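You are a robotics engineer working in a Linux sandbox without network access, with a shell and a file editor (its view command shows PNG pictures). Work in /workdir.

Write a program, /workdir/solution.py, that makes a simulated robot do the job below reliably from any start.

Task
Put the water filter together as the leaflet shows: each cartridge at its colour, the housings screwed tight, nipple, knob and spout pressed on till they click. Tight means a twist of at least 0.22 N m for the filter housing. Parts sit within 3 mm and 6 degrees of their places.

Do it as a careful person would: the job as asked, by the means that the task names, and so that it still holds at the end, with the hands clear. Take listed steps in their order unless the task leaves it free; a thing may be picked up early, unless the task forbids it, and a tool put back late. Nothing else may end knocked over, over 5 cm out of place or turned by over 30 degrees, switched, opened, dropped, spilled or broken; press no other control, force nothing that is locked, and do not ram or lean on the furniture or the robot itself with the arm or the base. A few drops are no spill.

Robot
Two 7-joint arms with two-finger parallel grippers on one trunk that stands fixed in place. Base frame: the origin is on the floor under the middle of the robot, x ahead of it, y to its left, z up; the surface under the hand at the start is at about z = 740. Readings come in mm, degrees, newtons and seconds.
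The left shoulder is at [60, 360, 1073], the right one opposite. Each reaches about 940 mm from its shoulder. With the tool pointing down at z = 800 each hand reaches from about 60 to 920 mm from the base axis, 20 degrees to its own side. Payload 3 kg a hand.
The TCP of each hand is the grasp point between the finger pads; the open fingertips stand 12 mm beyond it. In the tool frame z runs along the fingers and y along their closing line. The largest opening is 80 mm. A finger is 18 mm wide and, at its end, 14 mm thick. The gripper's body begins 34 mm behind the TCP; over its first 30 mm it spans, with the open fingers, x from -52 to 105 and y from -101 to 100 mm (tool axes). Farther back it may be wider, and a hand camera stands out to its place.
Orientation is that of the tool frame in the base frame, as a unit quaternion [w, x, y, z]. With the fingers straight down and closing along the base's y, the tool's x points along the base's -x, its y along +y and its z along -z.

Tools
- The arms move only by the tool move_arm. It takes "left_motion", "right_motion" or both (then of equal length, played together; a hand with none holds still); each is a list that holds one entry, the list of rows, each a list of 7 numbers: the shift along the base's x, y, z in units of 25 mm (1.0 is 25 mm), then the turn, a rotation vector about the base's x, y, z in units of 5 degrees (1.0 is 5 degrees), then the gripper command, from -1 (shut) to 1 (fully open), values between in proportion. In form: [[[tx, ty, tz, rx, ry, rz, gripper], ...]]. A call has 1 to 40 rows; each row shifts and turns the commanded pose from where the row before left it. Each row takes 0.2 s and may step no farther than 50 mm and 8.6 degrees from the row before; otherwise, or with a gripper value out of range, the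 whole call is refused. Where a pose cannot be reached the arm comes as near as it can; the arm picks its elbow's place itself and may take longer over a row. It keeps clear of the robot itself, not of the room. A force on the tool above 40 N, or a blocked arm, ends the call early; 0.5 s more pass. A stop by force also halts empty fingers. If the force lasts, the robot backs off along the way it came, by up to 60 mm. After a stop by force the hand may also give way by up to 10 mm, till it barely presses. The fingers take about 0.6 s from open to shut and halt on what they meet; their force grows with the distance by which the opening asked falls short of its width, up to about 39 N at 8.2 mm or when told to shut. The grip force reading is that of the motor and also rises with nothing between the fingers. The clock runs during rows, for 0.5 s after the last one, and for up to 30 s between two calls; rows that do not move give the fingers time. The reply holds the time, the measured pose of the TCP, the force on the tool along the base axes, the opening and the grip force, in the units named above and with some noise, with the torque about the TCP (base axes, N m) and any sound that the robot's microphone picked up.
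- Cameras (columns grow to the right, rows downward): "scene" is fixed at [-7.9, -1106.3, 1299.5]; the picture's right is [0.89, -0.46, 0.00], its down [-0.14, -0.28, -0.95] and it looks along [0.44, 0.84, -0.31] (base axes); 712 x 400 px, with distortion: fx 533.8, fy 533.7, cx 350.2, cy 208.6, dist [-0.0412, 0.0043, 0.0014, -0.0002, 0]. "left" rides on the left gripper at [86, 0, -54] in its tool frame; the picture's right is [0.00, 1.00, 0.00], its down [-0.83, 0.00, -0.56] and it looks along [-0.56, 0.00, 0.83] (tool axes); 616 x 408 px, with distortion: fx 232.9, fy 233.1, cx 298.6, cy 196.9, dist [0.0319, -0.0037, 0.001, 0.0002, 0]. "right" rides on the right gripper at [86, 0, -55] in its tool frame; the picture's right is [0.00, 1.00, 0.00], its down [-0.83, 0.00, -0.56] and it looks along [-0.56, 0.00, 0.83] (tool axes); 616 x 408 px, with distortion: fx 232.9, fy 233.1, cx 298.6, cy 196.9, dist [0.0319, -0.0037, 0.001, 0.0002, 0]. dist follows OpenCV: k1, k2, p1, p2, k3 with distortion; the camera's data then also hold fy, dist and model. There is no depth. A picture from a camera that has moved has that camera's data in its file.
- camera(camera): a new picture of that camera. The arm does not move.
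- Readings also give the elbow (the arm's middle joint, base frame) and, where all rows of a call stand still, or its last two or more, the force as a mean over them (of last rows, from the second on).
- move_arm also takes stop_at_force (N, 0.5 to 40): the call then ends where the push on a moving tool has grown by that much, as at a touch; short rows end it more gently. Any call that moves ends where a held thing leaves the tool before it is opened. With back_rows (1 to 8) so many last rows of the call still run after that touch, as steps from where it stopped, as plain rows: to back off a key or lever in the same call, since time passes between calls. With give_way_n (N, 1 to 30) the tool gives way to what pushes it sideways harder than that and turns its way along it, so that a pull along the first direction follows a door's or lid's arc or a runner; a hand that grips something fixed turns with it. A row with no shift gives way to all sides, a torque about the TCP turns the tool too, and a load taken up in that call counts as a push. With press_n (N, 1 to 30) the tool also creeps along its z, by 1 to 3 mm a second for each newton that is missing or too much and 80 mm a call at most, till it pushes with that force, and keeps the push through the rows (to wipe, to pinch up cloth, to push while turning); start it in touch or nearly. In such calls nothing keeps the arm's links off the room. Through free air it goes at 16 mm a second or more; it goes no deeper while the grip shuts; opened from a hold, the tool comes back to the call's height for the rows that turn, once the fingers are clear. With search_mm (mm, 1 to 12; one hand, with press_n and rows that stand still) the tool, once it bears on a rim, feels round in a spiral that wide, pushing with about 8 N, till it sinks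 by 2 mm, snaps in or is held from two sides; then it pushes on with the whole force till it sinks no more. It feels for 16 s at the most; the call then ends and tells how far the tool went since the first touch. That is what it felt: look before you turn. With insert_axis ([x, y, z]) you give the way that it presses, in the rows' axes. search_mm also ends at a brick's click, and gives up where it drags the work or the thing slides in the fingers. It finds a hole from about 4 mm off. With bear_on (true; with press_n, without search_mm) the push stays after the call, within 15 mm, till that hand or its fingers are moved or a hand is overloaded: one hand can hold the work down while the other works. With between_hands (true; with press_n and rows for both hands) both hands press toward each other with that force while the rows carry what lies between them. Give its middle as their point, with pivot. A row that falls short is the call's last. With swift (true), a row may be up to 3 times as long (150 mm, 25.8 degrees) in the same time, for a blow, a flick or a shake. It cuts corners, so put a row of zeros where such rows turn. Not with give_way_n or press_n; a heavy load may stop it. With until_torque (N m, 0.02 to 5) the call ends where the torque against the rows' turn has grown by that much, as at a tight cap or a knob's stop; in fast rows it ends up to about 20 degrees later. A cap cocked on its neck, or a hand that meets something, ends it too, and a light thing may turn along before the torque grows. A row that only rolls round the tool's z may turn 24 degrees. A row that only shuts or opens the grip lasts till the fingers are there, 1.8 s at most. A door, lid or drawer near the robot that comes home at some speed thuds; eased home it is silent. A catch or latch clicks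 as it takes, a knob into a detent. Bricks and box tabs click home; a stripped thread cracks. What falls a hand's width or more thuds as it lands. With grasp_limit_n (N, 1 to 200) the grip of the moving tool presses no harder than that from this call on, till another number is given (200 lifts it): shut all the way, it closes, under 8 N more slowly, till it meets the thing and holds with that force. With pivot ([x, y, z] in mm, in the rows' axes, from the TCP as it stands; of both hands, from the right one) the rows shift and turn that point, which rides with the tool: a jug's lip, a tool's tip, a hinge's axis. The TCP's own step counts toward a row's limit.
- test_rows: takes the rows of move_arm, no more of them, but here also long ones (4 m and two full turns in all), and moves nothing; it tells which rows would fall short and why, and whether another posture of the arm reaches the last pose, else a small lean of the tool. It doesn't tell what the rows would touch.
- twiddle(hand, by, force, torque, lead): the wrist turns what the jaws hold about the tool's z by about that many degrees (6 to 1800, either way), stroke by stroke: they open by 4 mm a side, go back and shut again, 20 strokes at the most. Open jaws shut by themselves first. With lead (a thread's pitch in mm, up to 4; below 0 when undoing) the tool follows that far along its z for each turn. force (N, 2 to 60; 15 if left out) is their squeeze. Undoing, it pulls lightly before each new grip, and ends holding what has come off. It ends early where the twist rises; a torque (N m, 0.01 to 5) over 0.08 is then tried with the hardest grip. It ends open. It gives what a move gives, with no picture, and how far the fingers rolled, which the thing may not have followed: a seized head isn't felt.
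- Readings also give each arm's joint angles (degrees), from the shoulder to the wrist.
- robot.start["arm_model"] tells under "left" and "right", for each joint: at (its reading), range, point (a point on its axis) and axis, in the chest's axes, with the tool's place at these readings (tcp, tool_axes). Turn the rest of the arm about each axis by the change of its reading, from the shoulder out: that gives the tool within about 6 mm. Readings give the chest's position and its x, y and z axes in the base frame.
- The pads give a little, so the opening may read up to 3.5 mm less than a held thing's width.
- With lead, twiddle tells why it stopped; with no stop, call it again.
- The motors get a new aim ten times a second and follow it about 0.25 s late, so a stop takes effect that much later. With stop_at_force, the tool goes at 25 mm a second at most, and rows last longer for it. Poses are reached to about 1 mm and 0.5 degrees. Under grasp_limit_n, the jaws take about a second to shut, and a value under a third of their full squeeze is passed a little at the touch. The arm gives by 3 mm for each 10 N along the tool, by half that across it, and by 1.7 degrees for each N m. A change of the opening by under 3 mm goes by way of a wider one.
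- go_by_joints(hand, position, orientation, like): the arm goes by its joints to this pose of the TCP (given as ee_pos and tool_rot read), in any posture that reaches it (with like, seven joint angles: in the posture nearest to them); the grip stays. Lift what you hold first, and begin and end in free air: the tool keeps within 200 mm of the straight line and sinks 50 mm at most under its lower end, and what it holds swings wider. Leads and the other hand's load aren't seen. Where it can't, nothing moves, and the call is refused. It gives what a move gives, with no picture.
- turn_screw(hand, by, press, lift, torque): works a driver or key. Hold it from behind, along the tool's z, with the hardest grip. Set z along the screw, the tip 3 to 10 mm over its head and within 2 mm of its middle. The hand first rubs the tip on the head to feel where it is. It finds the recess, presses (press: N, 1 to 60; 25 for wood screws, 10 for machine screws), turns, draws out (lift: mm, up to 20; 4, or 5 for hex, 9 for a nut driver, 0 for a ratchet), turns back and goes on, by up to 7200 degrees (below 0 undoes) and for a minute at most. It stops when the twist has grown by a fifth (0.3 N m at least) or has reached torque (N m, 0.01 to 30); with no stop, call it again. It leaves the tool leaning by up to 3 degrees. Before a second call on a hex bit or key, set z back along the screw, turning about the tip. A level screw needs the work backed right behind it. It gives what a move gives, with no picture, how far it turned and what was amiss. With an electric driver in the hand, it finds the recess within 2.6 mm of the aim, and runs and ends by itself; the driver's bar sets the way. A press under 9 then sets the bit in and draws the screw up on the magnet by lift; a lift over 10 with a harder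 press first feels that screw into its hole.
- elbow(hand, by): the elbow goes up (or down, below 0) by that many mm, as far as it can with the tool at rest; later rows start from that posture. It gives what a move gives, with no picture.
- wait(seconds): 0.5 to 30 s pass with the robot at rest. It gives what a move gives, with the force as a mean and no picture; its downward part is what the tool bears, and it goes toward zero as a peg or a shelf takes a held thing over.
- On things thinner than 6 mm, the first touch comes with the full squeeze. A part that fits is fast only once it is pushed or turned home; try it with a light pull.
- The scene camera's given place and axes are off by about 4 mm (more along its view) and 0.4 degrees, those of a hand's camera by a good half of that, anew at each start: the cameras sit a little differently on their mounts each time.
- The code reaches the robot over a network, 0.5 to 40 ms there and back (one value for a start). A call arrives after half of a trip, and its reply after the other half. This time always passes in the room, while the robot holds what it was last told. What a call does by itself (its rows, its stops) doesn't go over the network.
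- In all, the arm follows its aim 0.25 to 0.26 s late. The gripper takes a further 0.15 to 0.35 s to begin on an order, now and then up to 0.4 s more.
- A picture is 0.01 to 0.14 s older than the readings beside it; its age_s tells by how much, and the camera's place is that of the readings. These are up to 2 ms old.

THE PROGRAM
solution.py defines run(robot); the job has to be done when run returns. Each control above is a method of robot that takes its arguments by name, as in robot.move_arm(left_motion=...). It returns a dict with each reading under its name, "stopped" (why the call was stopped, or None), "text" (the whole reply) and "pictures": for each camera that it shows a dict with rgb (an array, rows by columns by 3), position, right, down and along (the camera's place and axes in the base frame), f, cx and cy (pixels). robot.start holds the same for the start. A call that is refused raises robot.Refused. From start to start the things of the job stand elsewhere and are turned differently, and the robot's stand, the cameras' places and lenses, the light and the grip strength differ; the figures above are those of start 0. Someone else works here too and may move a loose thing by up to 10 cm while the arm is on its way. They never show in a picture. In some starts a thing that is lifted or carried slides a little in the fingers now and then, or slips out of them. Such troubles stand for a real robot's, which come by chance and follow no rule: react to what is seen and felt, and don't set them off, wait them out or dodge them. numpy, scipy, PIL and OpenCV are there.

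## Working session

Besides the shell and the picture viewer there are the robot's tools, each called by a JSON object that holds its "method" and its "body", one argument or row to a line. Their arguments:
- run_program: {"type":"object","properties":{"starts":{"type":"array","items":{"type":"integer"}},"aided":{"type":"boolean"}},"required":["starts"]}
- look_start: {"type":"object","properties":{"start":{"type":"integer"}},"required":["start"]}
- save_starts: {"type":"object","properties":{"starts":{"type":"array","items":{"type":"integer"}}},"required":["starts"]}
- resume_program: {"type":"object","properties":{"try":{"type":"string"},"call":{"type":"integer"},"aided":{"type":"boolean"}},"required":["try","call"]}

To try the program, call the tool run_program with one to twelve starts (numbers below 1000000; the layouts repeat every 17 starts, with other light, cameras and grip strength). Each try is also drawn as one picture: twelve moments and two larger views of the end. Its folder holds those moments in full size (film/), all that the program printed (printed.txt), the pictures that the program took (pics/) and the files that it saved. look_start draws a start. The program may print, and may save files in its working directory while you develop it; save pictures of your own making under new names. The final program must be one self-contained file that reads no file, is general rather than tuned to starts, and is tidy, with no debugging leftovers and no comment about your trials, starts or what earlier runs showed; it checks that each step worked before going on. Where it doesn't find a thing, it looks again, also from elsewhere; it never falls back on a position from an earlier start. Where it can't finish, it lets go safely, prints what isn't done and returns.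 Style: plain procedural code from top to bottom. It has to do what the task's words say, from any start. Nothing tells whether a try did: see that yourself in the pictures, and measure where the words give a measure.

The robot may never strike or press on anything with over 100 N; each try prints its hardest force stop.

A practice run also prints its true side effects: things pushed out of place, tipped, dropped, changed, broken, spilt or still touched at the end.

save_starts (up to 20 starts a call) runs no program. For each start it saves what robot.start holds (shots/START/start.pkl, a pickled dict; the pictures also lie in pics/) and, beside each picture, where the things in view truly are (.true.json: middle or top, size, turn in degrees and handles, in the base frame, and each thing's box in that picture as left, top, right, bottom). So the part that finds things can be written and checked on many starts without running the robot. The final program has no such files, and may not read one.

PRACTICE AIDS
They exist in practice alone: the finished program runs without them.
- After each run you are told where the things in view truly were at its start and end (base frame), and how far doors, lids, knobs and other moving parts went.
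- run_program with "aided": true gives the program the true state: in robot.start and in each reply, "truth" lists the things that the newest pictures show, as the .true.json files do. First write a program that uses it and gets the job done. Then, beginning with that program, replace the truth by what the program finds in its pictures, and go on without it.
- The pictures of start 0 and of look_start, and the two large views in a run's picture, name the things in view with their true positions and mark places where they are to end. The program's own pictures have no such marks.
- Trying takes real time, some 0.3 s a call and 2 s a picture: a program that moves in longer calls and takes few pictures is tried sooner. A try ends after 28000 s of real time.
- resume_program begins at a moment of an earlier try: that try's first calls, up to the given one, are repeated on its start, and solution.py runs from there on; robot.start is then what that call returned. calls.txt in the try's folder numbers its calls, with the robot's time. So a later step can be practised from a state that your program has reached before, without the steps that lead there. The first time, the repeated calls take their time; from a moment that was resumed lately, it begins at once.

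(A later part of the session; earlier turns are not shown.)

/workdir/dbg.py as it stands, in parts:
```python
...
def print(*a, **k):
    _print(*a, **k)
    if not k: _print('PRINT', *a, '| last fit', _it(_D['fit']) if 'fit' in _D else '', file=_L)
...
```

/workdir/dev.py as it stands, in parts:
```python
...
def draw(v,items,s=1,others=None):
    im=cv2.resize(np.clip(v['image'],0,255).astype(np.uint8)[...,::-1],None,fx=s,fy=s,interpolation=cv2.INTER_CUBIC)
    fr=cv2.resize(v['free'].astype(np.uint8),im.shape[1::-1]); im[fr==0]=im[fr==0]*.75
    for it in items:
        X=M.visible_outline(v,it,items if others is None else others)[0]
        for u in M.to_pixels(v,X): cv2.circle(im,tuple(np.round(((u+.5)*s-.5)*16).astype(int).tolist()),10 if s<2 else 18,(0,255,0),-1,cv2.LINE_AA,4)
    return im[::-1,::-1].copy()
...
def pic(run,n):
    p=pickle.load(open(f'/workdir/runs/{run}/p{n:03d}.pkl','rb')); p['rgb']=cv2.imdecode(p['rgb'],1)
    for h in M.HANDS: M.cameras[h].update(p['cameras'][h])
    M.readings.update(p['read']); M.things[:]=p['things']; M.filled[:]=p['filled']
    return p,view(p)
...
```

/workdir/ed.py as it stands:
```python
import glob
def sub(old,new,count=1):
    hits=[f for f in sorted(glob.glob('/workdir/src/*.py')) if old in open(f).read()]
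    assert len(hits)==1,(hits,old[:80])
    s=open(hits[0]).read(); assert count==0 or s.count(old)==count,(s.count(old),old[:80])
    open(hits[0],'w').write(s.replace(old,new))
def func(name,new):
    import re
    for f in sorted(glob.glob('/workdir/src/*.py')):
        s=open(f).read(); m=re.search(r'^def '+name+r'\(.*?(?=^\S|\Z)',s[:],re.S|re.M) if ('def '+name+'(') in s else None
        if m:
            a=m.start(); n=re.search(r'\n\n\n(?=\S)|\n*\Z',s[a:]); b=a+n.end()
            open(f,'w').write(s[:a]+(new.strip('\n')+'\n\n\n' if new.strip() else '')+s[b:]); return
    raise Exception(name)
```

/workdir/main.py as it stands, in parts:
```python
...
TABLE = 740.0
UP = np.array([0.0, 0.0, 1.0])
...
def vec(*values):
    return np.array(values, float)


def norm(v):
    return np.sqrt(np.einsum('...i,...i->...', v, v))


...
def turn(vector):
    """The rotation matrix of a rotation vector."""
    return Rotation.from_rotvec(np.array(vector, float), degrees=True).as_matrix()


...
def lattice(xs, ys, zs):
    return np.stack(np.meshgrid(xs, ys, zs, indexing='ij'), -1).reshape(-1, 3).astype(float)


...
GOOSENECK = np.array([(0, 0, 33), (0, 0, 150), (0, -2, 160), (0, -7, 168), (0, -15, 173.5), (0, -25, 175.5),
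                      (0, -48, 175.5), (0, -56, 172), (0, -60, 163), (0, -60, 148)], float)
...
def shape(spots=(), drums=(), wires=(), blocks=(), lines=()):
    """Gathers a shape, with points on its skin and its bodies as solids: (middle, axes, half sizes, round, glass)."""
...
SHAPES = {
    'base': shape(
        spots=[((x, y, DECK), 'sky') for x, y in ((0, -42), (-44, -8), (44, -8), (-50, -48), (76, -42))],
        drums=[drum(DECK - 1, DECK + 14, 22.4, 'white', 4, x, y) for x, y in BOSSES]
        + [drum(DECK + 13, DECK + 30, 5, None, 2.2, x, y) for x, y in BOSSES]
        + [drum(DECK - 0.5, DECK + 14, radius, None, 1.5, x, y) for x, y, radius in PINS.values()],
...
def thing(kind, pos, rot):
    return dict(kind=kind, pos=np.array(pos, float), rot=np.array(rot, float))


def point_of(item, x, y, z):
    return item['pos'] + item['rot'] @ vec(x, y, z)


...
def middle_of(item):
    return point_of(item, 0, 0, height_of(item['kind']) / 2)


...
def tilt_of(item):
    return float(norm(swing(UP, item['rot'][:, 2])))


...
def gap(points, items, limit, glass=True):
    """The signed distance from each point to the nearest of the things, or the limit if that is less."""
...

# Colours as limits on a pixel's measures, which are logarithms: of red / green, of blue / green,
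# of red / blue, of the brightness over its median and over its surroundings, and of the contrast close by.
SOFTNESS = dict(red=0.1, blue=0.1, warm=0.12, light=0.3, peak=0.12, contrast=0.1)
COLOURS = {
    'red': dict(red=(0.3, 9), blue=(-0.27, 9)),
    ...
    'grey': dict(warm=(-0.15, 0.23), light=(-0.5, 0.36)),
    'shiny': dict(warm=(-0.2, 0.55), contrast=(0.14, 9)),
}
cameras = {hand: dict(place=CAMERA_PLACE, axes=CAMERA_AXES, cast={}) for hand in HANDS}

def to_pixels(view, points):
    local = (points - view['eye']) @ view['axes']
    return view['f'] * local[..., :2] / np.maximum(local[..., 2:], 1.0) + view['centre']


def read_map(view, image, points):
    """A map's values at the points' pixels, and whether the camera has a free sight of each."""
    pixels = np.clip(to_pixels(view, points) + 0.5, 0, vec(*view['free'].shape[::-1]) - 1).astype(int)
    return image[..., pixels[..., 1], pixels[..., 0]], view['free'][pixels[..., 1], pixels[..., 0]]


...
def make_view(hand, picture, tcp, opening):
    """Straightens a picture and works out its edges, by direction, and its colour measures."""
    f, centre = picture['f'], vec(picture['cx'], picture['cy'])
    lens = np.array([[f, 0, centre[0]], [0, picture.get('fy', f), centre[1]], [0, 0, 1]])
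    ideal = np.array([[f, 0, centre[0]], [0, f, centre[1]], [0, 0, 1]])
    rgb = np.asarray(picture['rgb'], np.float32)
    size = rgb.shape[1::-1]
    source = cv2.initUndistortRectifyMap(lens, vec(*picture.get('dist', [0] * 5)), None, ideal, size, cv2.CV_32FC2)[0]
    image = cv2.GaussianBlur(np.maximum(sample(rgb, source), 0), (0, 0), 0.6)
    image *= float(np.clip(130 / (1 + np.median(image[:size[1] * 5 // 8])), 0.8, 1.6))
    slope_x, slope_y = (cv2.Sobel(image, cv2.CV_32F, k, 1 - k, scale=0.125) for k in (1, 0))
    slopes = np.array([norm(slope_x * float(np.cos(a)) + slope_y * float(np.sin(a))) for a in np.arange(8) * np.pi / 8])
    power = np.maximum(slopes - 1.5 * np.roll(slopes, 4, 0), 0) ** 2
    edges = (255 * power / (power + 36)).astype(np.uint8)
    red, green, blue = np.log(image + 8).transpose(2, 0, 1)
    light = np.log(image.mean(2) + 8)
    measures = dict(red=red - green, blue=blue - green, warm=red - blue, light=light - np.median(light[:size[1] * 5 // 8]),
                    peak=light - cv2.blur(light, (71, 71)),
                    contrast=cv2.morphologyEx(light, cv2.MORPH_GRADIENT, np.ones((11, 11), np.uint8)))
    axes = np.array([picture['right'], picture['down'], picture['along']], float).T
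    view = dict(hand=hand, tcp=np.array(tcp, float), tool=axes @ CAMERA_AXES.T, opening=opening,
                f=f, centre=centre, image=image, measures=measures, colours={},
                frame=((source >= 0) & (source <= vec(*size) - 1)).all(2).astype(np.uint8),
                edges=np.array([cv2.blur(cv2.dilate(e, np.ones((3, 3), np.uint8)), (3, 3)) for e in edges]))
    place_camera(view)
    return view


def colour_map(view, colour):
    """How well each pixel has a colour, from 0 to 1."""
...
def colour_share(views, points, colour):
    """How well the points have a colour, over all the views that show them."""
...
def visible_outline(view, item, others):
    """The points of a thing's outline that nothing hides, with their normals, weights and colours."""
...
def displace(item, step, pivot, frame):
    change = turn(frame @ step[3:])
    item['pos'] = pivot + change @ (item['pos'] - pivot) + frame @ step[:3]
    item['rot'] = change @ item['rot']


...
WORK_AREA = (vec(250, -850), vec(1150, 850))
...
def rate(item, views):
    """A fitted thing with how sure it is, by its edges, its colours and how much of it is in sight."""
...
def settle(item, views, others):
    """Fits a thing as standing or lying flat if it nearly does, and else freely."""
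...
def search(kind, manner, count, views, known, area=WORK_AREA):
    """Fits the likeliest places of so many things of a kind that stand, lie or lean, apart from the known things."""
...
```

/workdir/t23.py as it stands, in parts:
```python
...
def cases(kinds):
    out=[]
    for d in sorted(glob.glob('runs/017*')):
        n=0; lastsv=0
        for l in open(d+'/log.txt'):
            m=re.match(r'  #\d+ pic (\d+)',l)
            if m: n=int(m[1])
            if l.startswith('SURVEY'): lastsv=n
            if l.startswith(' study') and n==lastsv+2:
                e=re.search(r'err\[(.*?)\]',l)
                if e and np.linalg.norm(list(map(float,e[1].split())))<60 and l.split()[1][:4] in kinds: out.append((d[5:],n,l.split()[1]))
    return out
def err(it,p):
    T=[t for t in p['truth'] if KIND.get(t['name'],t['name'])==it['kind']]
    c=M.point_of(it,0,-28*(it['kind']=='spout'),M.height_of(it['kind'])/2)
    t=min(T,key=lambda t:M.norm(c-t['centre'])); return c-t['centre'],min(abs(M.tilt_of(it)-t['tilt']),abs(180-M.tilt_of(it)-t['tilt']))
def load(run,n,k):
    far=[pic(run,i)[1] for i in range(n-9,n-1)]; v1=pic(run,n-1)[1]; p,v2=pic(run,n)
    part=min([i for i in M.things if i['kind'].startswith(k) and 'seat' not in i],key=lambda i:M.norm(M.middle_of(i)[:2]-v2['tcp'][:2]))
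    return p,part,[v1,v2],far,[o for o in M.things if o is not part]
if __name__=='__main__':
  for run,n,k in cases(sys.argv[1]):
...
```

```bash
cd /workdir; cat > t24.py <<'E'
from t23 import *
rng=np.random.RandomState(0)
def heavy(part,views,others,N=60):
    best=M.rate(M.settle(part,views,others),views)
    for i in range(N):
        s=dict(best)
        if i<11: s['rot']=part['rot']@M.turn((0,0,30*(i+1)))
        else: M.displace(s,rng.randn(6)*[3,3,4,2,2,7],M.middle_of(s),s['rot'])
        f=M.rate(M.settle(s,views,others),views)
        if f['sure']>best['sure']: best=f
    return best
C=cases('spou'); 
for run,n,k in C[int(sys.argv[1])::2]:
    p,part,near,far,others=load(run,n,k); s=f"{run[9:]}:{n} {k[:4]} start {M.norm(err(part,p)[0]):4.1f}"
    for views in (far,near,near+far):
        t=time.time(); f=heavy(part,views,others); e,a=err(f,p)
        s+=f" | e{M.norm(e):4.1f} a{a:4.1f} m{f['match']:.2f} seen{f['seen']:.1f} {time.time()-t:.0f}s"
    print(s,flush=True)
    pickle.dump(f,open(f'v/best_{run}_{n}.pkl','wb'))
E
export OMP_NUM_THREADS=1; python3 t24.py 0 > v/a.txt & python3 t24.py 1 > v/b.txt; wait; sort v/a.txt v/b.txt
```

```text
36:288 spou start  6.4 | e10.2 a 4.5 m0.51 seen4.9 6s | e11.4 a 0.8 m0.52 seen1.9 3s | e 7.9 a 2.3 m0.47 seen8.0 9s
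36:299 spou start  3.7 | e 5.5 a 2.7 m0.49 seen4.5 5s | e54.7 a 2.1 m0.80 seen0.8 2s | e11.9 a 2.4 m0.52 seen5.8 8s
36:313 spou start  2.6 | e 2.2 a 1.5 m0.49 seen6.2 7s | e51.4 a 2.5 m0.79 seen0.7 2s | e 1.9 a 0.3 m0.48 seen8.2 8s
36:326 spou start  0.6 | e 1.0 a 0.0 m0.75 seen2.3 4s | e 0.3 a 0.1 m0.73 seen1.6 2s | e 0.6 a 0.2 m0.74 seen4.0 7s
38:101 spou start 26.5 | e 7.8 a 0.2 m0.59 seen3.9 5s | e70.7 a22.9 m0.61 seen0.9 2s | e 9.6 a 1.3 m0.50 seen6.3 7s
38:122 spou start 31.8 | e 5.1 a 2.2 m0.58 seen3.5 5s | e37.9 a18.8 m0.71 seen0.9 2s | e30.6 a 3.4 m0.55 seen4.4 7s
38:134 spou start  6.0 | e 3.8 a 1.3 m0.58 seen4.7 5s | e 5.6 a 0.9 m0.46 seen2.0 3s | e 6.2 a 1.4 m0.50 seen6.6 7s
38:145 spou start  4.4 | e 9.0 a 3.2 m0.54 seen3.9 5s | e 7.4 a 1.5 m0.53 seen1.9 3s | e 6.8 a 4.5 m0.51 seen6.3 8s
41:166 spou start  7.8 | e11.0 a 1.7 m0.65 seen3.8 4s | e39.5 a11.3 m0.62 seen1.7 3s | e 4.5 a 2.2 m0.47 seen5.7 9s
41:177 spou start  5.3 | e 9.9 a 0.2 m0.59 seen4.5 5s | e 2.9 a 3.4 m0.44 seen1.9 3s | e 2.3 a 2.5 m0.47 seen6.4 8s
41:188 spou start  4.4 | e 7.8 a 1.2 m0.61 seen3.8 6s | e 2.7 a 2.3 m0.43 seen1.9 3s | e 2.7 a 2.7 m0.47 seen5.7 7s
41:199 spou start  3.5 | e12.3 a 1.0 m0.54 seen4.0 5s | e23.5 a 3.1 m0.45 seen1.8 3s | e 3.0 a 1.5 m0.45 seen6.0 8s
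41:210 spou start  4.1 | e10.7 a 1.7 m0.66 seen3.8 5s | e37.8 a 9.9 m0.57 seen1.8 3s | e 8.9 a 0.7 m0.49 seen5.8 7s
43:106 spou start  7.7 | e 7.5 a 1.5 m0.59 seen3.0 5s | e36.9 a14.2 m0.75 seen0.9 2s | e 6.0 a 0.0 m0.65 seen3.5 7s
43:117 spou start 31.7 | e 5.7 a 0.3 m0.58 seen2.4 5s | e 8.7 a 6.9 m0.64 seen1.1 2s | e 5.0 a 0.7 m0.59 seen3.7 7s
43:128 spou start 31.4 | e13.3 a 0.6 m0.62 seen3.4 7s | e 4.9 a 0.2 m0.68 seen1.1 3s | e 7.3 a 0.9 m0.60 seen4.5 8s
43:149 spou start  2.6 | e36.5 a 1.6 m0.66 seen4.0 5s | e65.7 a 0.2 m0.67 seen0.8 2s | e 9.2 a 1.5 m0.54 seen5.9 8s
46:119 spou start  2.3 | e 5.8 a 0.7 m0.48 seen3.6 5s | e13.5 a 0.3 m0.56 seen1.7 3s | e 1.0 a 0.2 m0.56 seen5.5 7s
46:130 spou start  5.8 | e 5.3 a 5.8 m0.49 seen3.2 4s | e28.6 a 6.8 m0.61 seen1.5 2s | e15.7 a 1.1 m0.47 seen5.1 7s
```

```bash
cd /workdir; cat > t25.py <<'E'
from t23 import *
ims=[]
for a in sys.argv[1].split(','):
    s,n=a.split(':'); run='017_start'+s; n=int(n)
    p,part,near,far,others=load(run,n,'spout'); f=pickle.load(open(f'v/best_{run}_{n}.pkl','rb'))
    far=sorted(far,key=lambda v:-M.visible_outline(v,f,others)[4]/M.norm(v['eye']-f['pos']))[:3]
    for v in far+near[1:]:
        c=M.point_of(f,0,-25,90); u=M.to_pixels(v,c); h=115*v['f']/((c-v['eye'])@v['axes'][:,2]); s=160/h
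        im=draw(v,[f] if len(sys.argv)>2 else [],3,others)[::-1,::-1]
        A=np.array([[-s/3,0,160+s*u[0]],[0,-s/3,130+s*u[1]]]); ims.append(cv2.warpAffine(np.ascontiguousarray(im),A,(320,260)))
cv2.imwrite('v/x.png',np.vstack([np.hstack(ims[i:i+4]) for i in range(0,len(ims),4)]))
E
python3 t25.py 36:299,38:134,41:177,43:149,46:119
```

```text
(no output)
```

View /workdir/v/x.png

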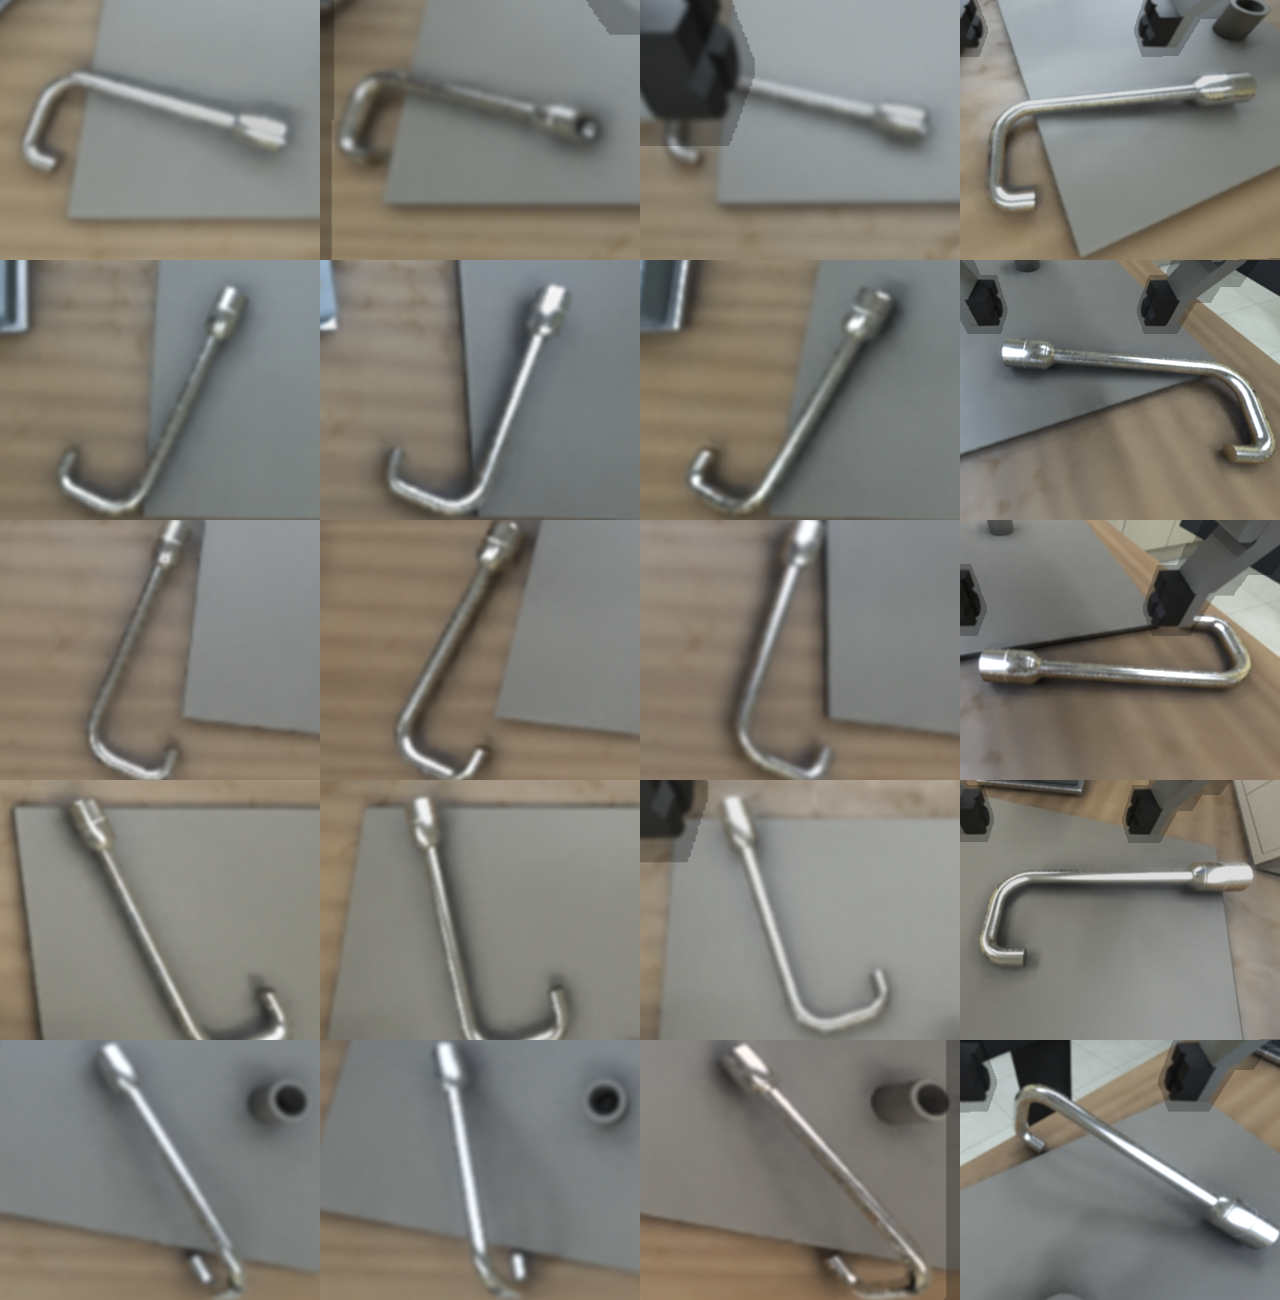

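```bash
cd /workdir; cat > t26.py <<'E'
from t23 import *
from scipy.spatial.transform import Rotation
path=np.vstack([[0,0,4],M.GOOSENECK]); run_=np.r_[0,np.cumsum(M.norm(np.diff(path,axis=0)))]
al=np.r_[np.arange(0,150,12),np.arange(150,run_[-1]-2,6)]
CORE=np.stack([np.interp(al,run_,path[:,k]) for k in range(3)],1); RAD=np.where(CORE[:,2]<30,11,5.5)
ANTI=np.array([(0,0,-7),(0,0,-14),(0,0,190),(0,0,200),(0,14,175),(0,-74,175),(0,-60,138),(0,-60,190)],float)
def gleam(v,K=15,sat=.45):
    l=np.log(v['image'].mean(2)+8)
    t=cv2.morphologyEx(l,cv2.MORPH_TOPHAT,cv2.getStructuringElement(cv2.MORPH_ELLIPSE,(K,K)))
    v['gleam']=cv2.GaussianBlur(np.clip((t-.05)/sat,0,1),(0,0),1.2)
def bil(im,u):
    s=u.shape[:-1]; return cv2.remap(im,u.astype(np.float32),None,cv2.INTER_LINEAR)
def score(pos,rot,views,others,anti=0.5):
    P=np.vstack([CORE,ANTI])@rot.transpose(0,2,1)+pos[:,None]
    tot=cnt=0
    for v in views:
        fr=M.read_map(v,v['free'],P)[1]; tot=tot+bil(v['gleam'],M.to_pixels(v,P))*fr; cnt=cnt+fr
    g=np.sqrt(tot/(cnt+.5)); n=len(CORE)
    room=np.minimum(M.gap(P[:,:n],others,12),P[:,:n,2]-M.TABLE)-RAD
    return g[:,:n].mean(1)-anti*g[:,n:].mean(1)*.3-.02*np.maximum(-room.min(1),0)
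def cem(part,views,others):
    rng=np.random.RandomState(0)
    rot=part['rot']@M.turn(np.outer(range(0,360,30),M.UP)); pos=np.repeat(part['pos'][None],12,0)
    for sc in (2,2,1.5,1.5,1,1,.7,.7,.5,.5,.3,.3,.2,.2):
        k=np.repeat(np.arange(len(pos)),40); d=rng.randn(len(k),6)*[2,2,3,1.5,1.5,5]*sc; d[::40]=0
        r=rot[k]@M.turn(d[:,3:]); p=pos[k]+np.einsum('hij,hj->hi',rot[k],d[:,:3]+[0,0,110])-r[:,:,2]*110
        s=score(p,r,views,others); b=s.reshape(-1,40).argmax(1)+40*np.arange(len(pos)); pos,rot,s=p[b],r[b],s[b]
    return dict(part,pos=pos[s.argmax()],rot=rot[s.argmax()],sure=s.max())
if __name__=='__main__':
  for run,n,k in cases('spou')[int(sys.argv[1])::2]:
    p,part,near,far,others=load(run,n,k); s=f"{run[9:]}:{n} {k[:4]} start {M.norm(err(part,p)[0]):4.1f}"
    for v in near+far: gleam(v)
    for views in (far,near,near+far):
        t=time.time(); f=cem(part,views,others); e,a=err(f,p)
        s+=f" | e{M.norm(e):4.1f} z{e[2]:4.1f} a{a:4.1f} s{f['sure']:.2f} {time.time()-t:.1f}s"
    print(s,flush=True)
    pickle.dump(f,open(f'v/best_{run}_{n}.pkl','wb'))
E
export OMP_NUM_THREADS=1; python3 t26.py 0 > v/a.txt & python3 t26.py 1 > v/b.txt; wait; sort v/a.txt v/b.txt
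```

```text
36:288 spou start  6.4 | e 3.5 z 2.8 a 0.7 s0.72 0.2s | e 6.0 z 5.1 a 1.6 s0.67 0.2s | e 3.5 z 2.5 a 0.5 s0.72 0.2s
36:299 spou start  3.7 | e 5.0 z 4.1 a 1.0 s0.66 0.2s | e 6.0 z 5.4 a 1.9 s0.59 0.1s | e 4.8 z 3.4 a 0.5 s0.65 0.2s
36:313 spou start  2.6 | e 4.4 z 2.9 a 0.5 s0.74 0.2s | e 5.4 z 3.0 a 0.1 s0.66 0.1s | e 4.9 z 3.3 a 0.3 s0.73 0.3s
36:326 spou start  0.6 | e18.2 z 2.9 a 5.1 s0.45 0.2s | e16.0 z 4.8 a 9.7 s0.46 0.1s | e19.7 z 7.6 a 9.5 s0.49 0.2s
38:101 spou start 26.5 | e 2.2 z 1.9 a 1.1 s0.82 0.2s | e 6.8 z 5.6 a 2.0 s0.74 0.1s | e 2.5 z 1.9 a 0.6 s0.81 0.2s
38:122 spou start 31.8 | e 2.5 z 2.2 a 0.8 s0.81 0.2s | e 3.6 z 0.3 a 0.5 s0.72 0.1s | e 3.9 z 3.7 a 2.3 s0.80 0.2s
38:134 spou start  6.0 | e 2.7 z 2.7 a 1.7 s0.78 0.2s | e 4.3 z 3.0 a 0.5 s0.72 0.1s | e 3.1 z 2.6 a 1.1 s0.78 0.2s
38:145 spou start  4.4 | e 3.1 z 2.3 a 0.5 s0.81 0.2s | e 6.4 z 6.3 a 3.3 s0.75 0.1s | e 4.6 z 4.3 a 2.5 s0.81 0.2s
41:166 spou start  7.8 | e 2.4 z 1.9 a 1.2 s0.72 0.2s | e 2.4 z 2.4 a 1.3 s0.69 0.1s | e 2.8 z 2.2 a 1.4 s0.72 0.2s
41:177 spou start  5.3 | e 2.3 z 1.8 a 1.3 s0.73 0.2s | e 2.8 z 2.5 a 0.3 s0.68 0.1s | e 3.2 z 2.3 a 1.1 s0.73 0.2s
41:188 spou start  4.4 | e 2.6 z 2.1 a 1.5 s0.73 0.2s | e 2.3 z 2.2 a 1.1 s0.71 0.1s | e 2.6 z 1.7 a 0.9 s0.74 0.2s
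41:199 spou start  3.5 | e 1.9 z 1.2 a 0.7 s0.73 0.2s | e 3.5 z 3.2 a 0.4 s0.67 0.1s | e 2.9 z 2.0 a 1.2 s0.72 0.2s
41:210 spou start  4.1 | e 2.3 z 1.9 a 1.3 s0.72 0.2s | e 2.1 z 2.0 a 1.7 s0.70 0.1s | e 2.7 z 2.1 a 1.3 s0.73 0.2s
43:106 spou start  7.7 | e 2.0 z 1.4 a 0.6 s0.76 0.2s | e10.8 z10.8 a 4.9 s0.69 0.1s | e 2.7 z 2.5 a 0.1 s0.75 0.3s
43:117 spou start 31.7 | e 3.2 z 1.9 a 0.3 s0.67 0.2s | e13.1 z13.0 a 7.6 s0.70 0.1s | e 2.4 z 2.1 a 1.1 s0.69 0.3s
43:128 spou start 31.4 | e 2.0 z 0.3 a 0.5 s0.77 0.2s | e 8.1 z 8.0 a 3.7 s0.68 0.1s | e 3.8 z 3.6 a 1.4 s0.76 0.3s
43:149 spou start  2.6 | e 3.0 z 2.2 a 0.7 s0.73 0.2s | e 2.9 z 2.2 a 0.8 s0.72 0.1s | e 4.5 z 4.2 a 0.4 s0.74 0.2s
46:119 spou start  2.3 | e 3.7 z 2.9 a 0.2 s0.65 0.2s | e25.0 z 7.1 a 5.5 s0.67 0.1s | e 4.9 z 4.2 a 1.1 s0.63 0.2s
46:130 spou start  5.8 | e 6.2 z 3.6 a 0.0 s0.70 0.2s | e22.3 z 8.9 a 0.0 s0.66 0.1s | e 4.0 z 2.9 a 0.9 s0.69 0.2s
```

```bash
cd /workdir; cp -r src src_017; cat > e8.py <<'E'
from ed import *
sub("""# Colours as limits on a pixel's measures, which are logarithms: of red / green, of blue / green,
# of red / blue, of the brightness over its median and over its surroundings, and of the contrast close by.
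SOFTNESS = dict(red=0.1, blue=0.1, warm=0.12, light=0.3, peak=0.12, contrast=0.1)""",
"""# Colours as limits on a pixel's measures, which are logarithms: of red / green, of blue / green,
# of red / blue, of the brightness over its median and over its surroundings, of the contrast close by,
# and of a narrow streak's brightness over its sides.
SOFTNESS = dict(red=0.1, blue=0.1, warm=0.12, light=0.3, peak=0.12, contrast=0.1, streak=0.45)""")
sub("""    'shiny': dict(warm=(-0.2, 0.55), contrast=(0.14, 9)),
""","""    'shiny': dict(warm=(-0.2, 0.55), contrast=(0.14, 9)),
    'gleaming': dict(warm=(-0.2, 0.55), streak=(0.275, 9)),
""")
sub("""                    contrast=cv2.morphologyEx(light, cv2.MORPH_GRADIENT, np.ones((11, 11), np.uint8)))
""","""                    contrast=cv2.morphologyEx(light, cv2.MORPH_GRADIENT, np.ones((11, 11), np.uint8)),
                    streak=cv2.GaussianBlur(np.minimum(streaks, 0.5), (0, 0), 1.2))
""")
sub("""    light = np.log(image.mean(2) + 8)
""","""    light = np.log(image.mean(2) + 8)
    streaks = cv2.morphologyEx(light, cv2.MORPH_TOPHAT, cv2.getStructuringElement(cv2.MORPH_ELLIPSE, (15, 15)))
""")
E
python3 e8.py; cat > t27.py <<'E'
from t23 import *
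from main import *
import re
path=np.vstack([[0,0,4],M.GOOSENECK]); run_=np.r_[0,np.cumsum(M.norm(np.diff(path,axis=0)))]
al=np.r_[np.arange(0,150,12),np.arange(150,run_[-1]-2,6)]
CORE=np.stack([np.interp(al,run_,path[:,k]) for k in range(3)],1); RAD=np.where(CORE[:,2]<30,11,5.5)
ANTI=np.array([(0,0,-7),(0,0,-14),(0,0,190),(0,0,200),(0,14,175),(0,-74,175),(0,-60,138),(0,-60,190)],float)
def gleam_share(views,others,pos,rots):
    P=np.vstack([CORE,ANTI])@rots.transpose(0,2,1)+pos[:,None]; n=len(CORE)
    g=np.sqrt(colour_share(views,P+2.3*UP,'gleaming'))
    room=np.minimum(gap(P[:,:n],others,12),P[:,:n,2]-TABLE)-RAD
    return g[:,:n].mean(1)-.5*g[:,:n].std(1)-.3*g[:,n:].mean(1)-.02*np.maximum(-room.min(1),0)
def climb(pos,rot,views,others,scales):
    rng=np.random.RandomState(0)
    for sc in scales:
        k=np.repeat(np.arange(len(pos)),40); d=rng.randn(len(k),6)*[2,2,3,1.5,1.5,5]*sc; d[::40]=0
        r=rot[k]@M.turn(d[:,3:]); p=pos[k]+np.einsum('hij,hj->hi',rot[k],d[:,:3]+[0,0,110])-r[:,:,2]*110
        s=gleam_share(views,others,p,r); b=s.reshape(-1,40).argmax(1)+40*np.arange(len(pos)); pos,rot,s=p[b],r[b],s[b]
    return pos,rot,s
def find(views,known):
    rng=np.random.RandomState(0)
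    grid=lattice(*(np.arange(lo,hi,4) for lo,hi in zip(*WORK_AREA)),[0])
    pts=[]
    for z in np.arange(TABLE+8,TABLE+170,5):
        g=grid+z*UP; pts.append(g[colour_share(views,g,'gleaming')>.4])
    pts=np.vstack(pts); n0=len(pts); pts=pts[gap(pts,known,5)>4]
    return n0,len(pts)
def surveys():
    for d in sorted(glob.glob('runs/01[567]*')):
        n=0; fallen=False; c=''
        for l in open(d+'/log.txt'):
            m=re.match(r'  #\d+ pic (\d+)',l)
            if m: n=int(m[1])
            if l.startswith('SURVEY 11') and ' spo ' in l+' spo ' and not re.search(r'spo \[.*?\] t[0-4] ',l): yield d[5:],n
def known_for(run,n):
    try: p,_=pic(run,n+1)
    except FileNotFoundError: return None
    k=[i for i in M.things if i['kind']!='spout']
    return k if len(k)>12 else None
if __name__=='__main__':
  for run,n in list(surveys())[int(sys.argv[1])::2]:
    known=known_for(run,n)
    if not known: continue
    views=[pic(run,i)[1] for i in range(n-7,n+1)]; t=time.time()
    print(run,n,find(views,known),round(time.time()-t,1),flush=True)
E
export OMP_NUM_THREADS=1; python3 t27.py 0 > v/a.txt & python3 t27.py 1 > v/b.txt; wait; sort v/a.txt v/b.txt | tr '\n' ';'
```

```text
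017_start36 286 (17268, 11506) 1.4;017_start36 297 (10066, 6518) 1.1;017_start36 311 (13103, 9005) 1.1;017_start36 324 (14880, 10431) 1.1;017_start38 110 (31875, 23088) 1.0;017_start38 120 (30445, 21764) 1.2;017_start38 132 (31335, 21310) 1.1;017_start38 143 (21944, 15529) 1.2;017_start38 99 (21245, 14965) 1.1;017_start41 164 (30384, 23043) 1.1;017_start41 175 (27582, 19870) 1.1;017_start41 186 (27262, 20392) 1.2;017_start41 197 (29899, 22415) 1.0;017_start41 208 (30667, 23143) 1.2;017_start43 104 (27160, 20860) 1.1;017_start43 115 (28830, 21510) 1.2;017_start43 126 (24961, 18051) 1.2;017_start43 137 (20456, 15284) 1.1;017_start43 147 (26204, 20471) 1.1;017_start44 100 (23800, 17327) 1.5;017_start44 111 (18774, 11617) 1.3;017_start44 121 (32397, 25190) 1.0;017_start44 140 (24074, 17543) 1.2;017_start44 90 (25118, 18082) 1.1;017_start45 96 (23493, 17297) 1.3;017_start46 107 (22872, 17547) 1.2;017_start46 117 (24692, 18587) 1.4;017_start46 128 (31286, 23516) 1.3;017_start48 112 (25813, 17513) 1.6;017_start48 122 (27048, 18516) 1.7;017_start48 140 (15173, 10370) 1.1;017_start48 151 (15489, 10587) 1.2;017_start48 162 (23967, 16421) 1.2;
```

```bash
cd /workdir; cat > t28.py <<'E'
from t27 import *
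def best_of(score,count): return np.argsort(-score)[:count]
def find(views,known):
    hubs=lattice(*(np.arange(lo,hi,6) for lo,hi in zip(*WORK_AREA)),np.arange(TABLE+13,TABLE+190,6))
    share=colour_share(views,hubs,'gleaming'); hubs=hubs[share>.3]; hubs=hubs[gap(hubs,known,9)>8]; n0=len(hubs)
    hubs=hubs[best_of(colour_share(views,hubs,'gleaming'),6000)]
    rots=np.concatenate([turn(np.outer(np.linspace(0,360,1+int(359*np.sin(np.radians(t))/4),endpoint=False),UP))@turn((0,t,0)) for t in np.arange(14,167,4)])
    P,R,S=[],[],[]
    for batch in np.array_split(np.arange(len(hubs)),1+len(hubs)//100):
        which,way=np.repeat(batch,len(rots)),np.tile(np.arange(len(rots)),len(batch)); tot=0
        for c,z in enumerate((125,60,95,35,140,78,110),1):
            tot=tot+np.sqrt(colour_share(views,hubs[which]+z*rots[way,:,2],'gleaming'))
            keep=tot>.58*c-.2; which,way,tot=which[keep],way[keep],tot[keep]
        P.append(hubs[which]-14*rots[way,:,2]-2.3*UP); R.append(rots[way]); S.append(tot)
    P,R,S=map(np.concatenate,(P,R,S)); n1=len(P); b=best_of(S,6000)
    R=(R[b,None]@turn(np.outer(range(0,360,15),UP))).reshape(-1,3,3); P=np.repeat(P[b],24,0)
    S=np.concatenate([gleam_share(views,known,P[i:i+5000],R[i:i+5000]) for i in range(0,len(P),5000)])
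    o=np.argsort(-S); _,first=np.unique(np.round(np.c_[P,P+R@GOOSENECK[-1]][o]/25),axis=0,return_index=True); b=o[np.sort(first)[:60]]
    P,R,S=climb(P[b],R[b],views,known,(2,2,1.5,1.5,1,1,.7,.7,.5,.5,.3,.3))
    return n0,n1,[dict(thing('spout',P[i],R[i]),sure=S[i]) for i in np.argsort(-S)]
if __name__=='__main__':
  for run,n in list(surveys())[int(sys.argv[1])::2]:
    known=known_for(run,n)
    if not known: continue
    ps=[pic(run,i) for i in range(n-7,n+1)]; views=[v for _,v in ps]; t=time.time()
    n0,n1,F=find(views,known); p=dict(truth=[t for q,_ in ps for t in q['truth']]+[dict(name='spout',centre=vec(0,0,0),tilt=0)])
    E=[err(f,p)[0] for f in F]; tr=[(f['sure'],e) for f,e in zip(F,E) if norm(e)<12]; fa=[(f['sure'],norm(e)) for f,e in zip(F,E) if norm(e)>=12]; fb=[x for x in fa if x[1]>100]
    print(run[9:],n,n0,n1,f"{time.time()-t:.0f}s", f"true {tr[0][0]:.2f} {tr[0][1].round(1)}" if tr else 'none', f"false {fa[0][0]:.2f} {fa[0][1]:.0f}", f"far {fb[0][0]:.2f}" if fb else '',flush=True)
E
export OMP_NUM_THREADS=1; python3 t28.py 0 > v/a.txt & python3 t28.py 1 > v/b.txt; wait; sort v/a.txt v/b.txt
```

```text
36 286 11480 659504 20s none false 0.63 613 far 0.63
36 297 7789 75833 17s none false 0.54 198 far 0.54
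36 311 9369 449220 20s true 0.67 [ 2.5 -2.7  0.8] false 0.61 593 far 0.61
36 324 10756 206701 16s none false 0.59 233 far 0.59
38 110 21543 892908 21s true 0.74 [-0.5 -0.3  0.7] false 0.62 35 far 0.56
38 120 19766 437405 16s true 0.73 [-0.  -0.7  0.3] false 0.68 208 far 0.68
38 132 20436 999778 22s none false 0.62 328 far 0.62
38 143 14524 312313 17s true 0.73 [ 1.5 -0.9  0.4] false 0.58 148 far 0.58
38 99 14969 312094 19s true 0.73 [ 1.2 -0.6 -0.5] false 0.64 219 far 0.64
41 164 19405 415627 17s none false 0.67 310 far 0.67
41 175 19292 550118 19s none false 0.65 549 far 0.65
41 186 18700 384503 20s none false 0.67 185 far 0.67
41 197 20510 867239 19s none false 0.61 569 far 0.61
41 208 19615 435037 18s none false 0.68 316 far 0.68
43 104 18082 445185 15s true 0.67 [-0.1 -1.6  0.9] false 0.60 636 far 0.60
43 115 19450 436502 15s none false 0.64 123 far 0.64
43 126 18059 494117 17s true 0.69 [ 0.3 -2.4  0.4] false 0.63 206 far 0.63
43 137 15739 309319 16s true 0.68 [ 1.4 -2.1  0.4] false 0.60 237 far 0.60
43 147 17362 494036 17s none false 0.61 497 far 0.61
44 100 15880 395681 18s none false 0.65 967 far 0.65
44 111 11157 512765 16s none false 0.59 965 far 0.59
44 121 20791 490790 20s none false 0.68 863 far 0.68
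44 140 16052 393743 21s none false 0.65 962 far 0.65
44 90 16438 426363 20s none false 0.68 967 far 0.68
45 96 16060 414976 21s none false 0.64 274 far 0.64
46 107 16446 285633 17s none false 0.61 230 far 0.61
46 117 17927 353456 15s none false 0.61 544 far 0.61
46 128 19652 506729 18s true 0.58 [ 4.  -0.9 -0.3] false 0.62 211 far 0.62
48 112 16740 717913 17s none false 0.59 982 far 0.59
48 122 16539 614185 16s none false 0.58 902 far 0.58
48 140 10244 247575 15s none false 0.60 944 far 0.60
48 151 10368 250858 15s none false 0.61 943 far 0.61
48 162 15482 670227 19s none false 0.58 982 far 0.58
```

```bash
cd /workdir; cat > t29.py <<'E'
from t28 import *
ims=[]
for a in sys.argv[1].split(','):
    s,n=a.split(':'); run='017_start'+s; n=int(n); known=known_for(run,n)
    views=[pic(run,i)[1] for i in range(n-7,n+1)]; F=find(views,known)[-1]
    print([(f['pos'].round().tolist(),round(tilt_of(f)),round(f['sure'],2)) for f in F[:5]])
    v=views[5]; ims.append(np.hstack([draw(v,F[:8],1,[]),cv2.cvtColor((colour_map(v,'gleaming')*255).astype(np.uint8)[::-1,::-1],cv2.COLOR_GRAY2BGR)]))
cv2.imwrite('v/x.png',np.vstack(ims))
E
OMP_NUM_THREADS=1 python3 t29.py 41:164,45:96
```

```text
[([532.0, 15.0, 897.0], 68, np.float64(0.67)), ([530.0, 13.0, 896.0], 68, np.float64(0.67)), ([536.0, 3.0, 889.0], 68, np.float64(0.67)), ([603.0, -85.0, 856.0], 43, np.float64(0.63)), ([541.0, -10.0, 878.0], 68, np.float64(0.63))]
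[([740.0, 148.0, 895.0], 62, np.float64(0.64)), ([726.0, 158.0, 913.0], 63, np.float64(0.64)), ([732.0, 152.0, 898.0], 63, np.float64(0.64)), ([719.0, 147.0, 863.0], 31, np.float64(0.64)), ([767.0, 123.0, 849.0], 61, np.float64(0.64))]
```

View /workdir/v/x.png

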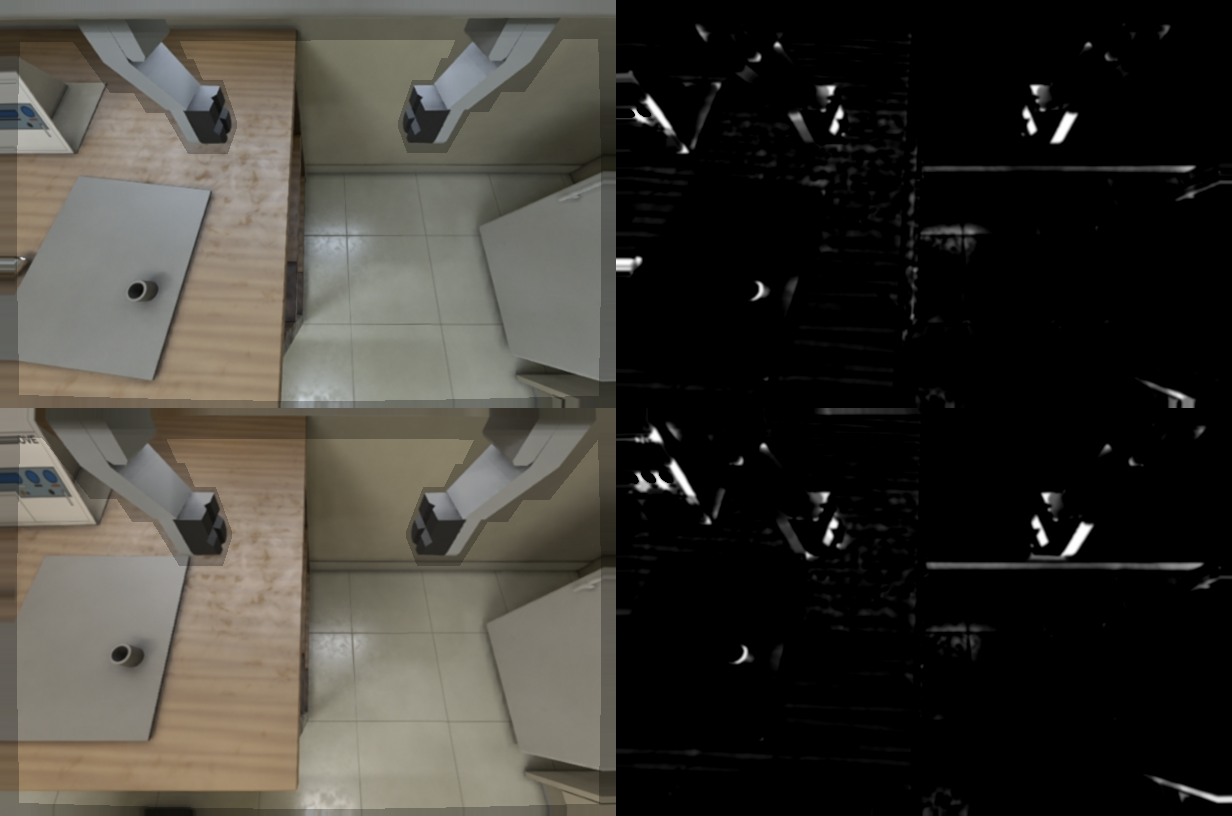

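```bash
cd /workdir; cat > t28.py <<'E'
from t27 import *
import t27
def best_of(score,count): return np.argsort(-score)[:count]
def gleam_at(views,P): return np.sqrt(share0(views,P+2.3*UP,'gleaming'))
def share0(views, points, colour):
    total, count = 0.0, 0.0
    for view in views:
        value, free = read_map(view, colour_map(view, colour), points)
        total, count = total + value * free, count + free
    return (total + 0.05) / (count + 0.7)
def gleam_share(views,others,pos,rots):
    P=np.vstack([CORE,ANTI])@rots.transpose(0,2,1)+pos[:,None]; n=len(CORE)
    g=gleam_at(views,P)
    room=np.minimum(gap(P[:,:n],others,30),P[:,:n,2]-TABLE)-RAD
    return g[:,:n].mean(1)-.5*g[:,:n].std(1)-.3*g[:,n:].mean(1)-.01*abs(room.min(1))
t27.gleam_share=gleam_share
def masked(view,items):
    free=view['free'].astype(np.uint8)
    for item in items:
        px=to_pixels(view,np.array([point_of(item,*a) for a,_ in SHAPES[item['kind']]['lines']]))
        cv2.fillConvexPoly(free,cv2.convexHull(px.astype(np.int32)),0)
    return dict(view,free=cv2.erode(free,np.ones((7,7),np.uint8))>0)
def find(views,known):
    views=[masked(v,[i for i in known if i['kind']=='leaflet']) for v in views]
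    hubs=lattice(*(np.arange(lo,hi,6) for lo,hi in zip(*WORK_AREA)),np.arange(TABLE+11,TABLE+190,6))
    share=gleam_at(views,hubs); hubs=hubs[share>.5]; hubs=hubs[gap(hubs,known,9)>6]; n0=len(hubs)
    hubs=hubs[best_of(gleam_at(views,hubs),8000)]
    rots=np.concatenate([turn(np.outer(np.linspace(0,360,1+int(359*np.sin(np.radians(t))/4),endpoint=False),UP))@turn((0,t,0)) for t in np.arange(14,167,4)])
    P,R,S=[],[],[]
    for batch in np.array_split(np.arange(len(hubs)),1+len(hubs)//100):
        which,way=np.repeat(batch,len(rots)),np.tile(np.arange(len(rots)),len(batch)); tot=0
        for c,z in enumerate((125,60,95,35,140,78,110),1):
            tot=tot+gleam_at(views,hubs[which]+z*rots[way,:,2])
            keep=tot>.58*c-.2; which,way,tot=which[keep],way[keep],tot[keep]
        P.append(hubs[which]-14*rots[way,:,2]); R.append(rots[way]); S.append(tot)
    P,R,S=map(np.concatenate,(P,R,S)); n1=len(P); 
    S=S-9*(gap(P[:,None]+R[:,None,:,2]*np.arange(40,161,30)[:,None],known,2).min(1)<1)-9*(P[:,2]+160*R[:,2,2]<TABLE)
    b=best_of(S,6000)
    R=(R[b,None]@turn(np.outer(range(0,360,15),UP))).reshape(-1,3,3); P=np.repeat(P[b],24,0)
    S=np.concatenate([gleam_share(views,known,P[i:i+5000],R[i:i+5000]) for i in range(0,len(P),5000)])
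    o=np.argsort(-S); _,first=np.unique(np.round(np.c_[P,P+R@GOOSENECK[-1]][o]/25),axis=0,return_index=True); b=o[np.sort(first)[:60]]
    P,R,S=climb(P[b],R[b],views,known,(2,2,1.5,1.5,1,1,.7,.7,.5,.5,.3,.3))
    return n0,n1,[dict(thing('spout',P[i],R[i]),sure=S[i]) for i in np.argsort(-S)]
if __name__=='__main__':
  for run,n in list(surveys())[int(sys.argv[1])::2]:
    known=known_for(run,n)
    if not known: continue
    ps=[pic(run,i) for i in range(n-7,n+1)]; views=[v for _,v in ps]; t=time.time()
    n0,n1,F=find(views,known); p=dict(truth=[t for q,_ in ps for t in q['truth']]+[dict(name='spout',centre=vec(0,0,0),tilt=0)])
    E=[err(f,p)[0] for f in F]; tr=[(f['sure'],e) for f,e in zip(F,E) if norm(e)<12]; fa=[(f['sure'],norm(e),f) for f,e in zip(F,E) if norm(e)>=12]; fb=[x for x in fa if x[1]>100]
    print(run[9:],n,n0,n1,f"{time.time()-t:.0f}s", f"true {tr[0][0]:.2f} {tr[0][1].round(1)}" if tr else 'none', f"false {fa[0][0]:.2f} {fa[0][1]:.0f}" if fa else '', f"far {fb[0][0]:.2f} {fb[0][2]['pos'].round()}" if fb else '',flush=True)
E
export OMP_NUM_THREADS=1; python3 t28.py 0 > v/a.txt & python3 t28.py 1 > v/b.txt; wait; sort v/a.txt v/b.txt
```

```text
36 286 1825 1615 5s true 0.65 [ 2.1 -2.2  1.8] false 0.48 46 far 0.41 [672. -54. 895.]
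36 297 3887 5213 10s true 0.58 [ 2.4 -0.9  1. ] false 0.45 124 far 0.45 [ 613. -227.  754.]
36 311 1857 2160 5s true 0.68 [ 2.4 -2.4  0.8] false 0.49 46 far 0.38 [644. 274. 857.]
36 324 5293 22764 11s none false 0.51 215 far 0.51 [754. -54. 751.]
38 110 4485 12346 12s true 0.75 [ 0.5 -0.1  0.9] false 0.61 35 far 0.50 [521. -16. 925.]
38 120 10361 63560 14s true 0.73 [ 0.7 -1.  -0. ] false 0.58 127 far 0.58 [ 581. -128.  754.]
38 132 3755 6204 9s true 0.70 [-0.2  0.6  0.9] false 0.58 32 far 0.49 [465.  24. 913.]
38 143 5962 21635 12s true 0.73 [ 1.7 -1.6  0.7] false 0.55 84 far 0.53 [678. -85. 889.]
38 99 6235 19795 12s true 0.73 [ 0.5  0.2 -0.7] false 0.59 31 far 0.51 [ 471. -107.  902.]
41 164 9430 106630 14s none false 0.54 133 far 0.54 [587. -79. 855.]
41 175 4001 17526 9s true 0.61 [ 1.2 -1.2  0.6] false 0.49 676 far 0.49 [ 403. -761.  895.]
41 186 7310 74483 13s none false 0.52 139 far 0.52 [483.  11. 751.]
41 197 3694 8819 9s true 0.61 [ 1.  -0.3 -0.5] false 0.50 17 far 0.47 [557.   8. 770.]
41 208 9280 106001 13s none false 0.54 127 far 0.54 [ 523. -105.  882.]
43 104 3968 66614 10s true 0.67 [ 0.8 -2.5  0.1] false 0.59 35 far 0.54 [ 500. -183.  858.]
43 115 8775 148398 16s true 0.56 [ 2.1 -2.8  2.5] false 0.62 97 far 0.62 [ 484. -223.  748.]
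43 126 4585 62509 12s true 0.70 [ 1.2 -2.3 -0.3] false 0.60 15 far 0.56 [ 500. -176.  858.]
43 137 5347 18857 12s true 0.69 [ 2.1 -1.9 -1. ] false 0.57 13 far 0.54 [ 431. -211.  777.]
43 147 2673 5137 8s true 0.64 [ 0.5 -2.1 -0.3] false 0.55 35 far 0.47 [ 500. -266.  881.]
44 100 6226 34572 14s none false 0.52 840 far 0.52 [579. -86. 764.]
44 111 2622 4430 9s none false 0.53 979 far 0.53 [589. -76. 891.]
44 121 9571 92153 14s none false 0.57 828 far 0.57 [531. -94. 756.]
44 140 6335 36245 12s none false 0.54 840 far 0.54 [544. -94. 769.]
44 90 6527 33512 13s none false 0.54 838 far 0.54 [530. -94. 763.]
45 96 7329 51865 14s none false 0.54 195 far 0.54 [683. 175. 928.]
46 107 5854 43110 12s true 0.51 [ 2.1 -1.8  1.7] false 0.57 55 far 0.51 [539.   3. 751.]
46 117 3045 6060 9s true 0.50 [ 1.1 -1.5  1.4] false 0.48 22 far 0.44 [575.   1. 773.]
46 128 8589 78123 15s true 0.57 [ 5.4 -1.8  1.7] false 0.56 52 far 0.52 [607. 141. 766.]
48 112 2160 2967 6s none false 0.49 920 far 0.49 [520. 293. 941.]
48 122 7586 37868 13s none false 0.51 904 far 0.51 [551. 259. 927.]
48 140 3204 4431 8s none false 0.45 890 far 0.45 [493.  77. 787.]
48 151 3544 5643 8s none false 0.47 923 far 0.47 [551. 262. 752.]
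48 162 2036 4038 6s none false 0.47 922 far 0.47 [551. 199. 780.]
```

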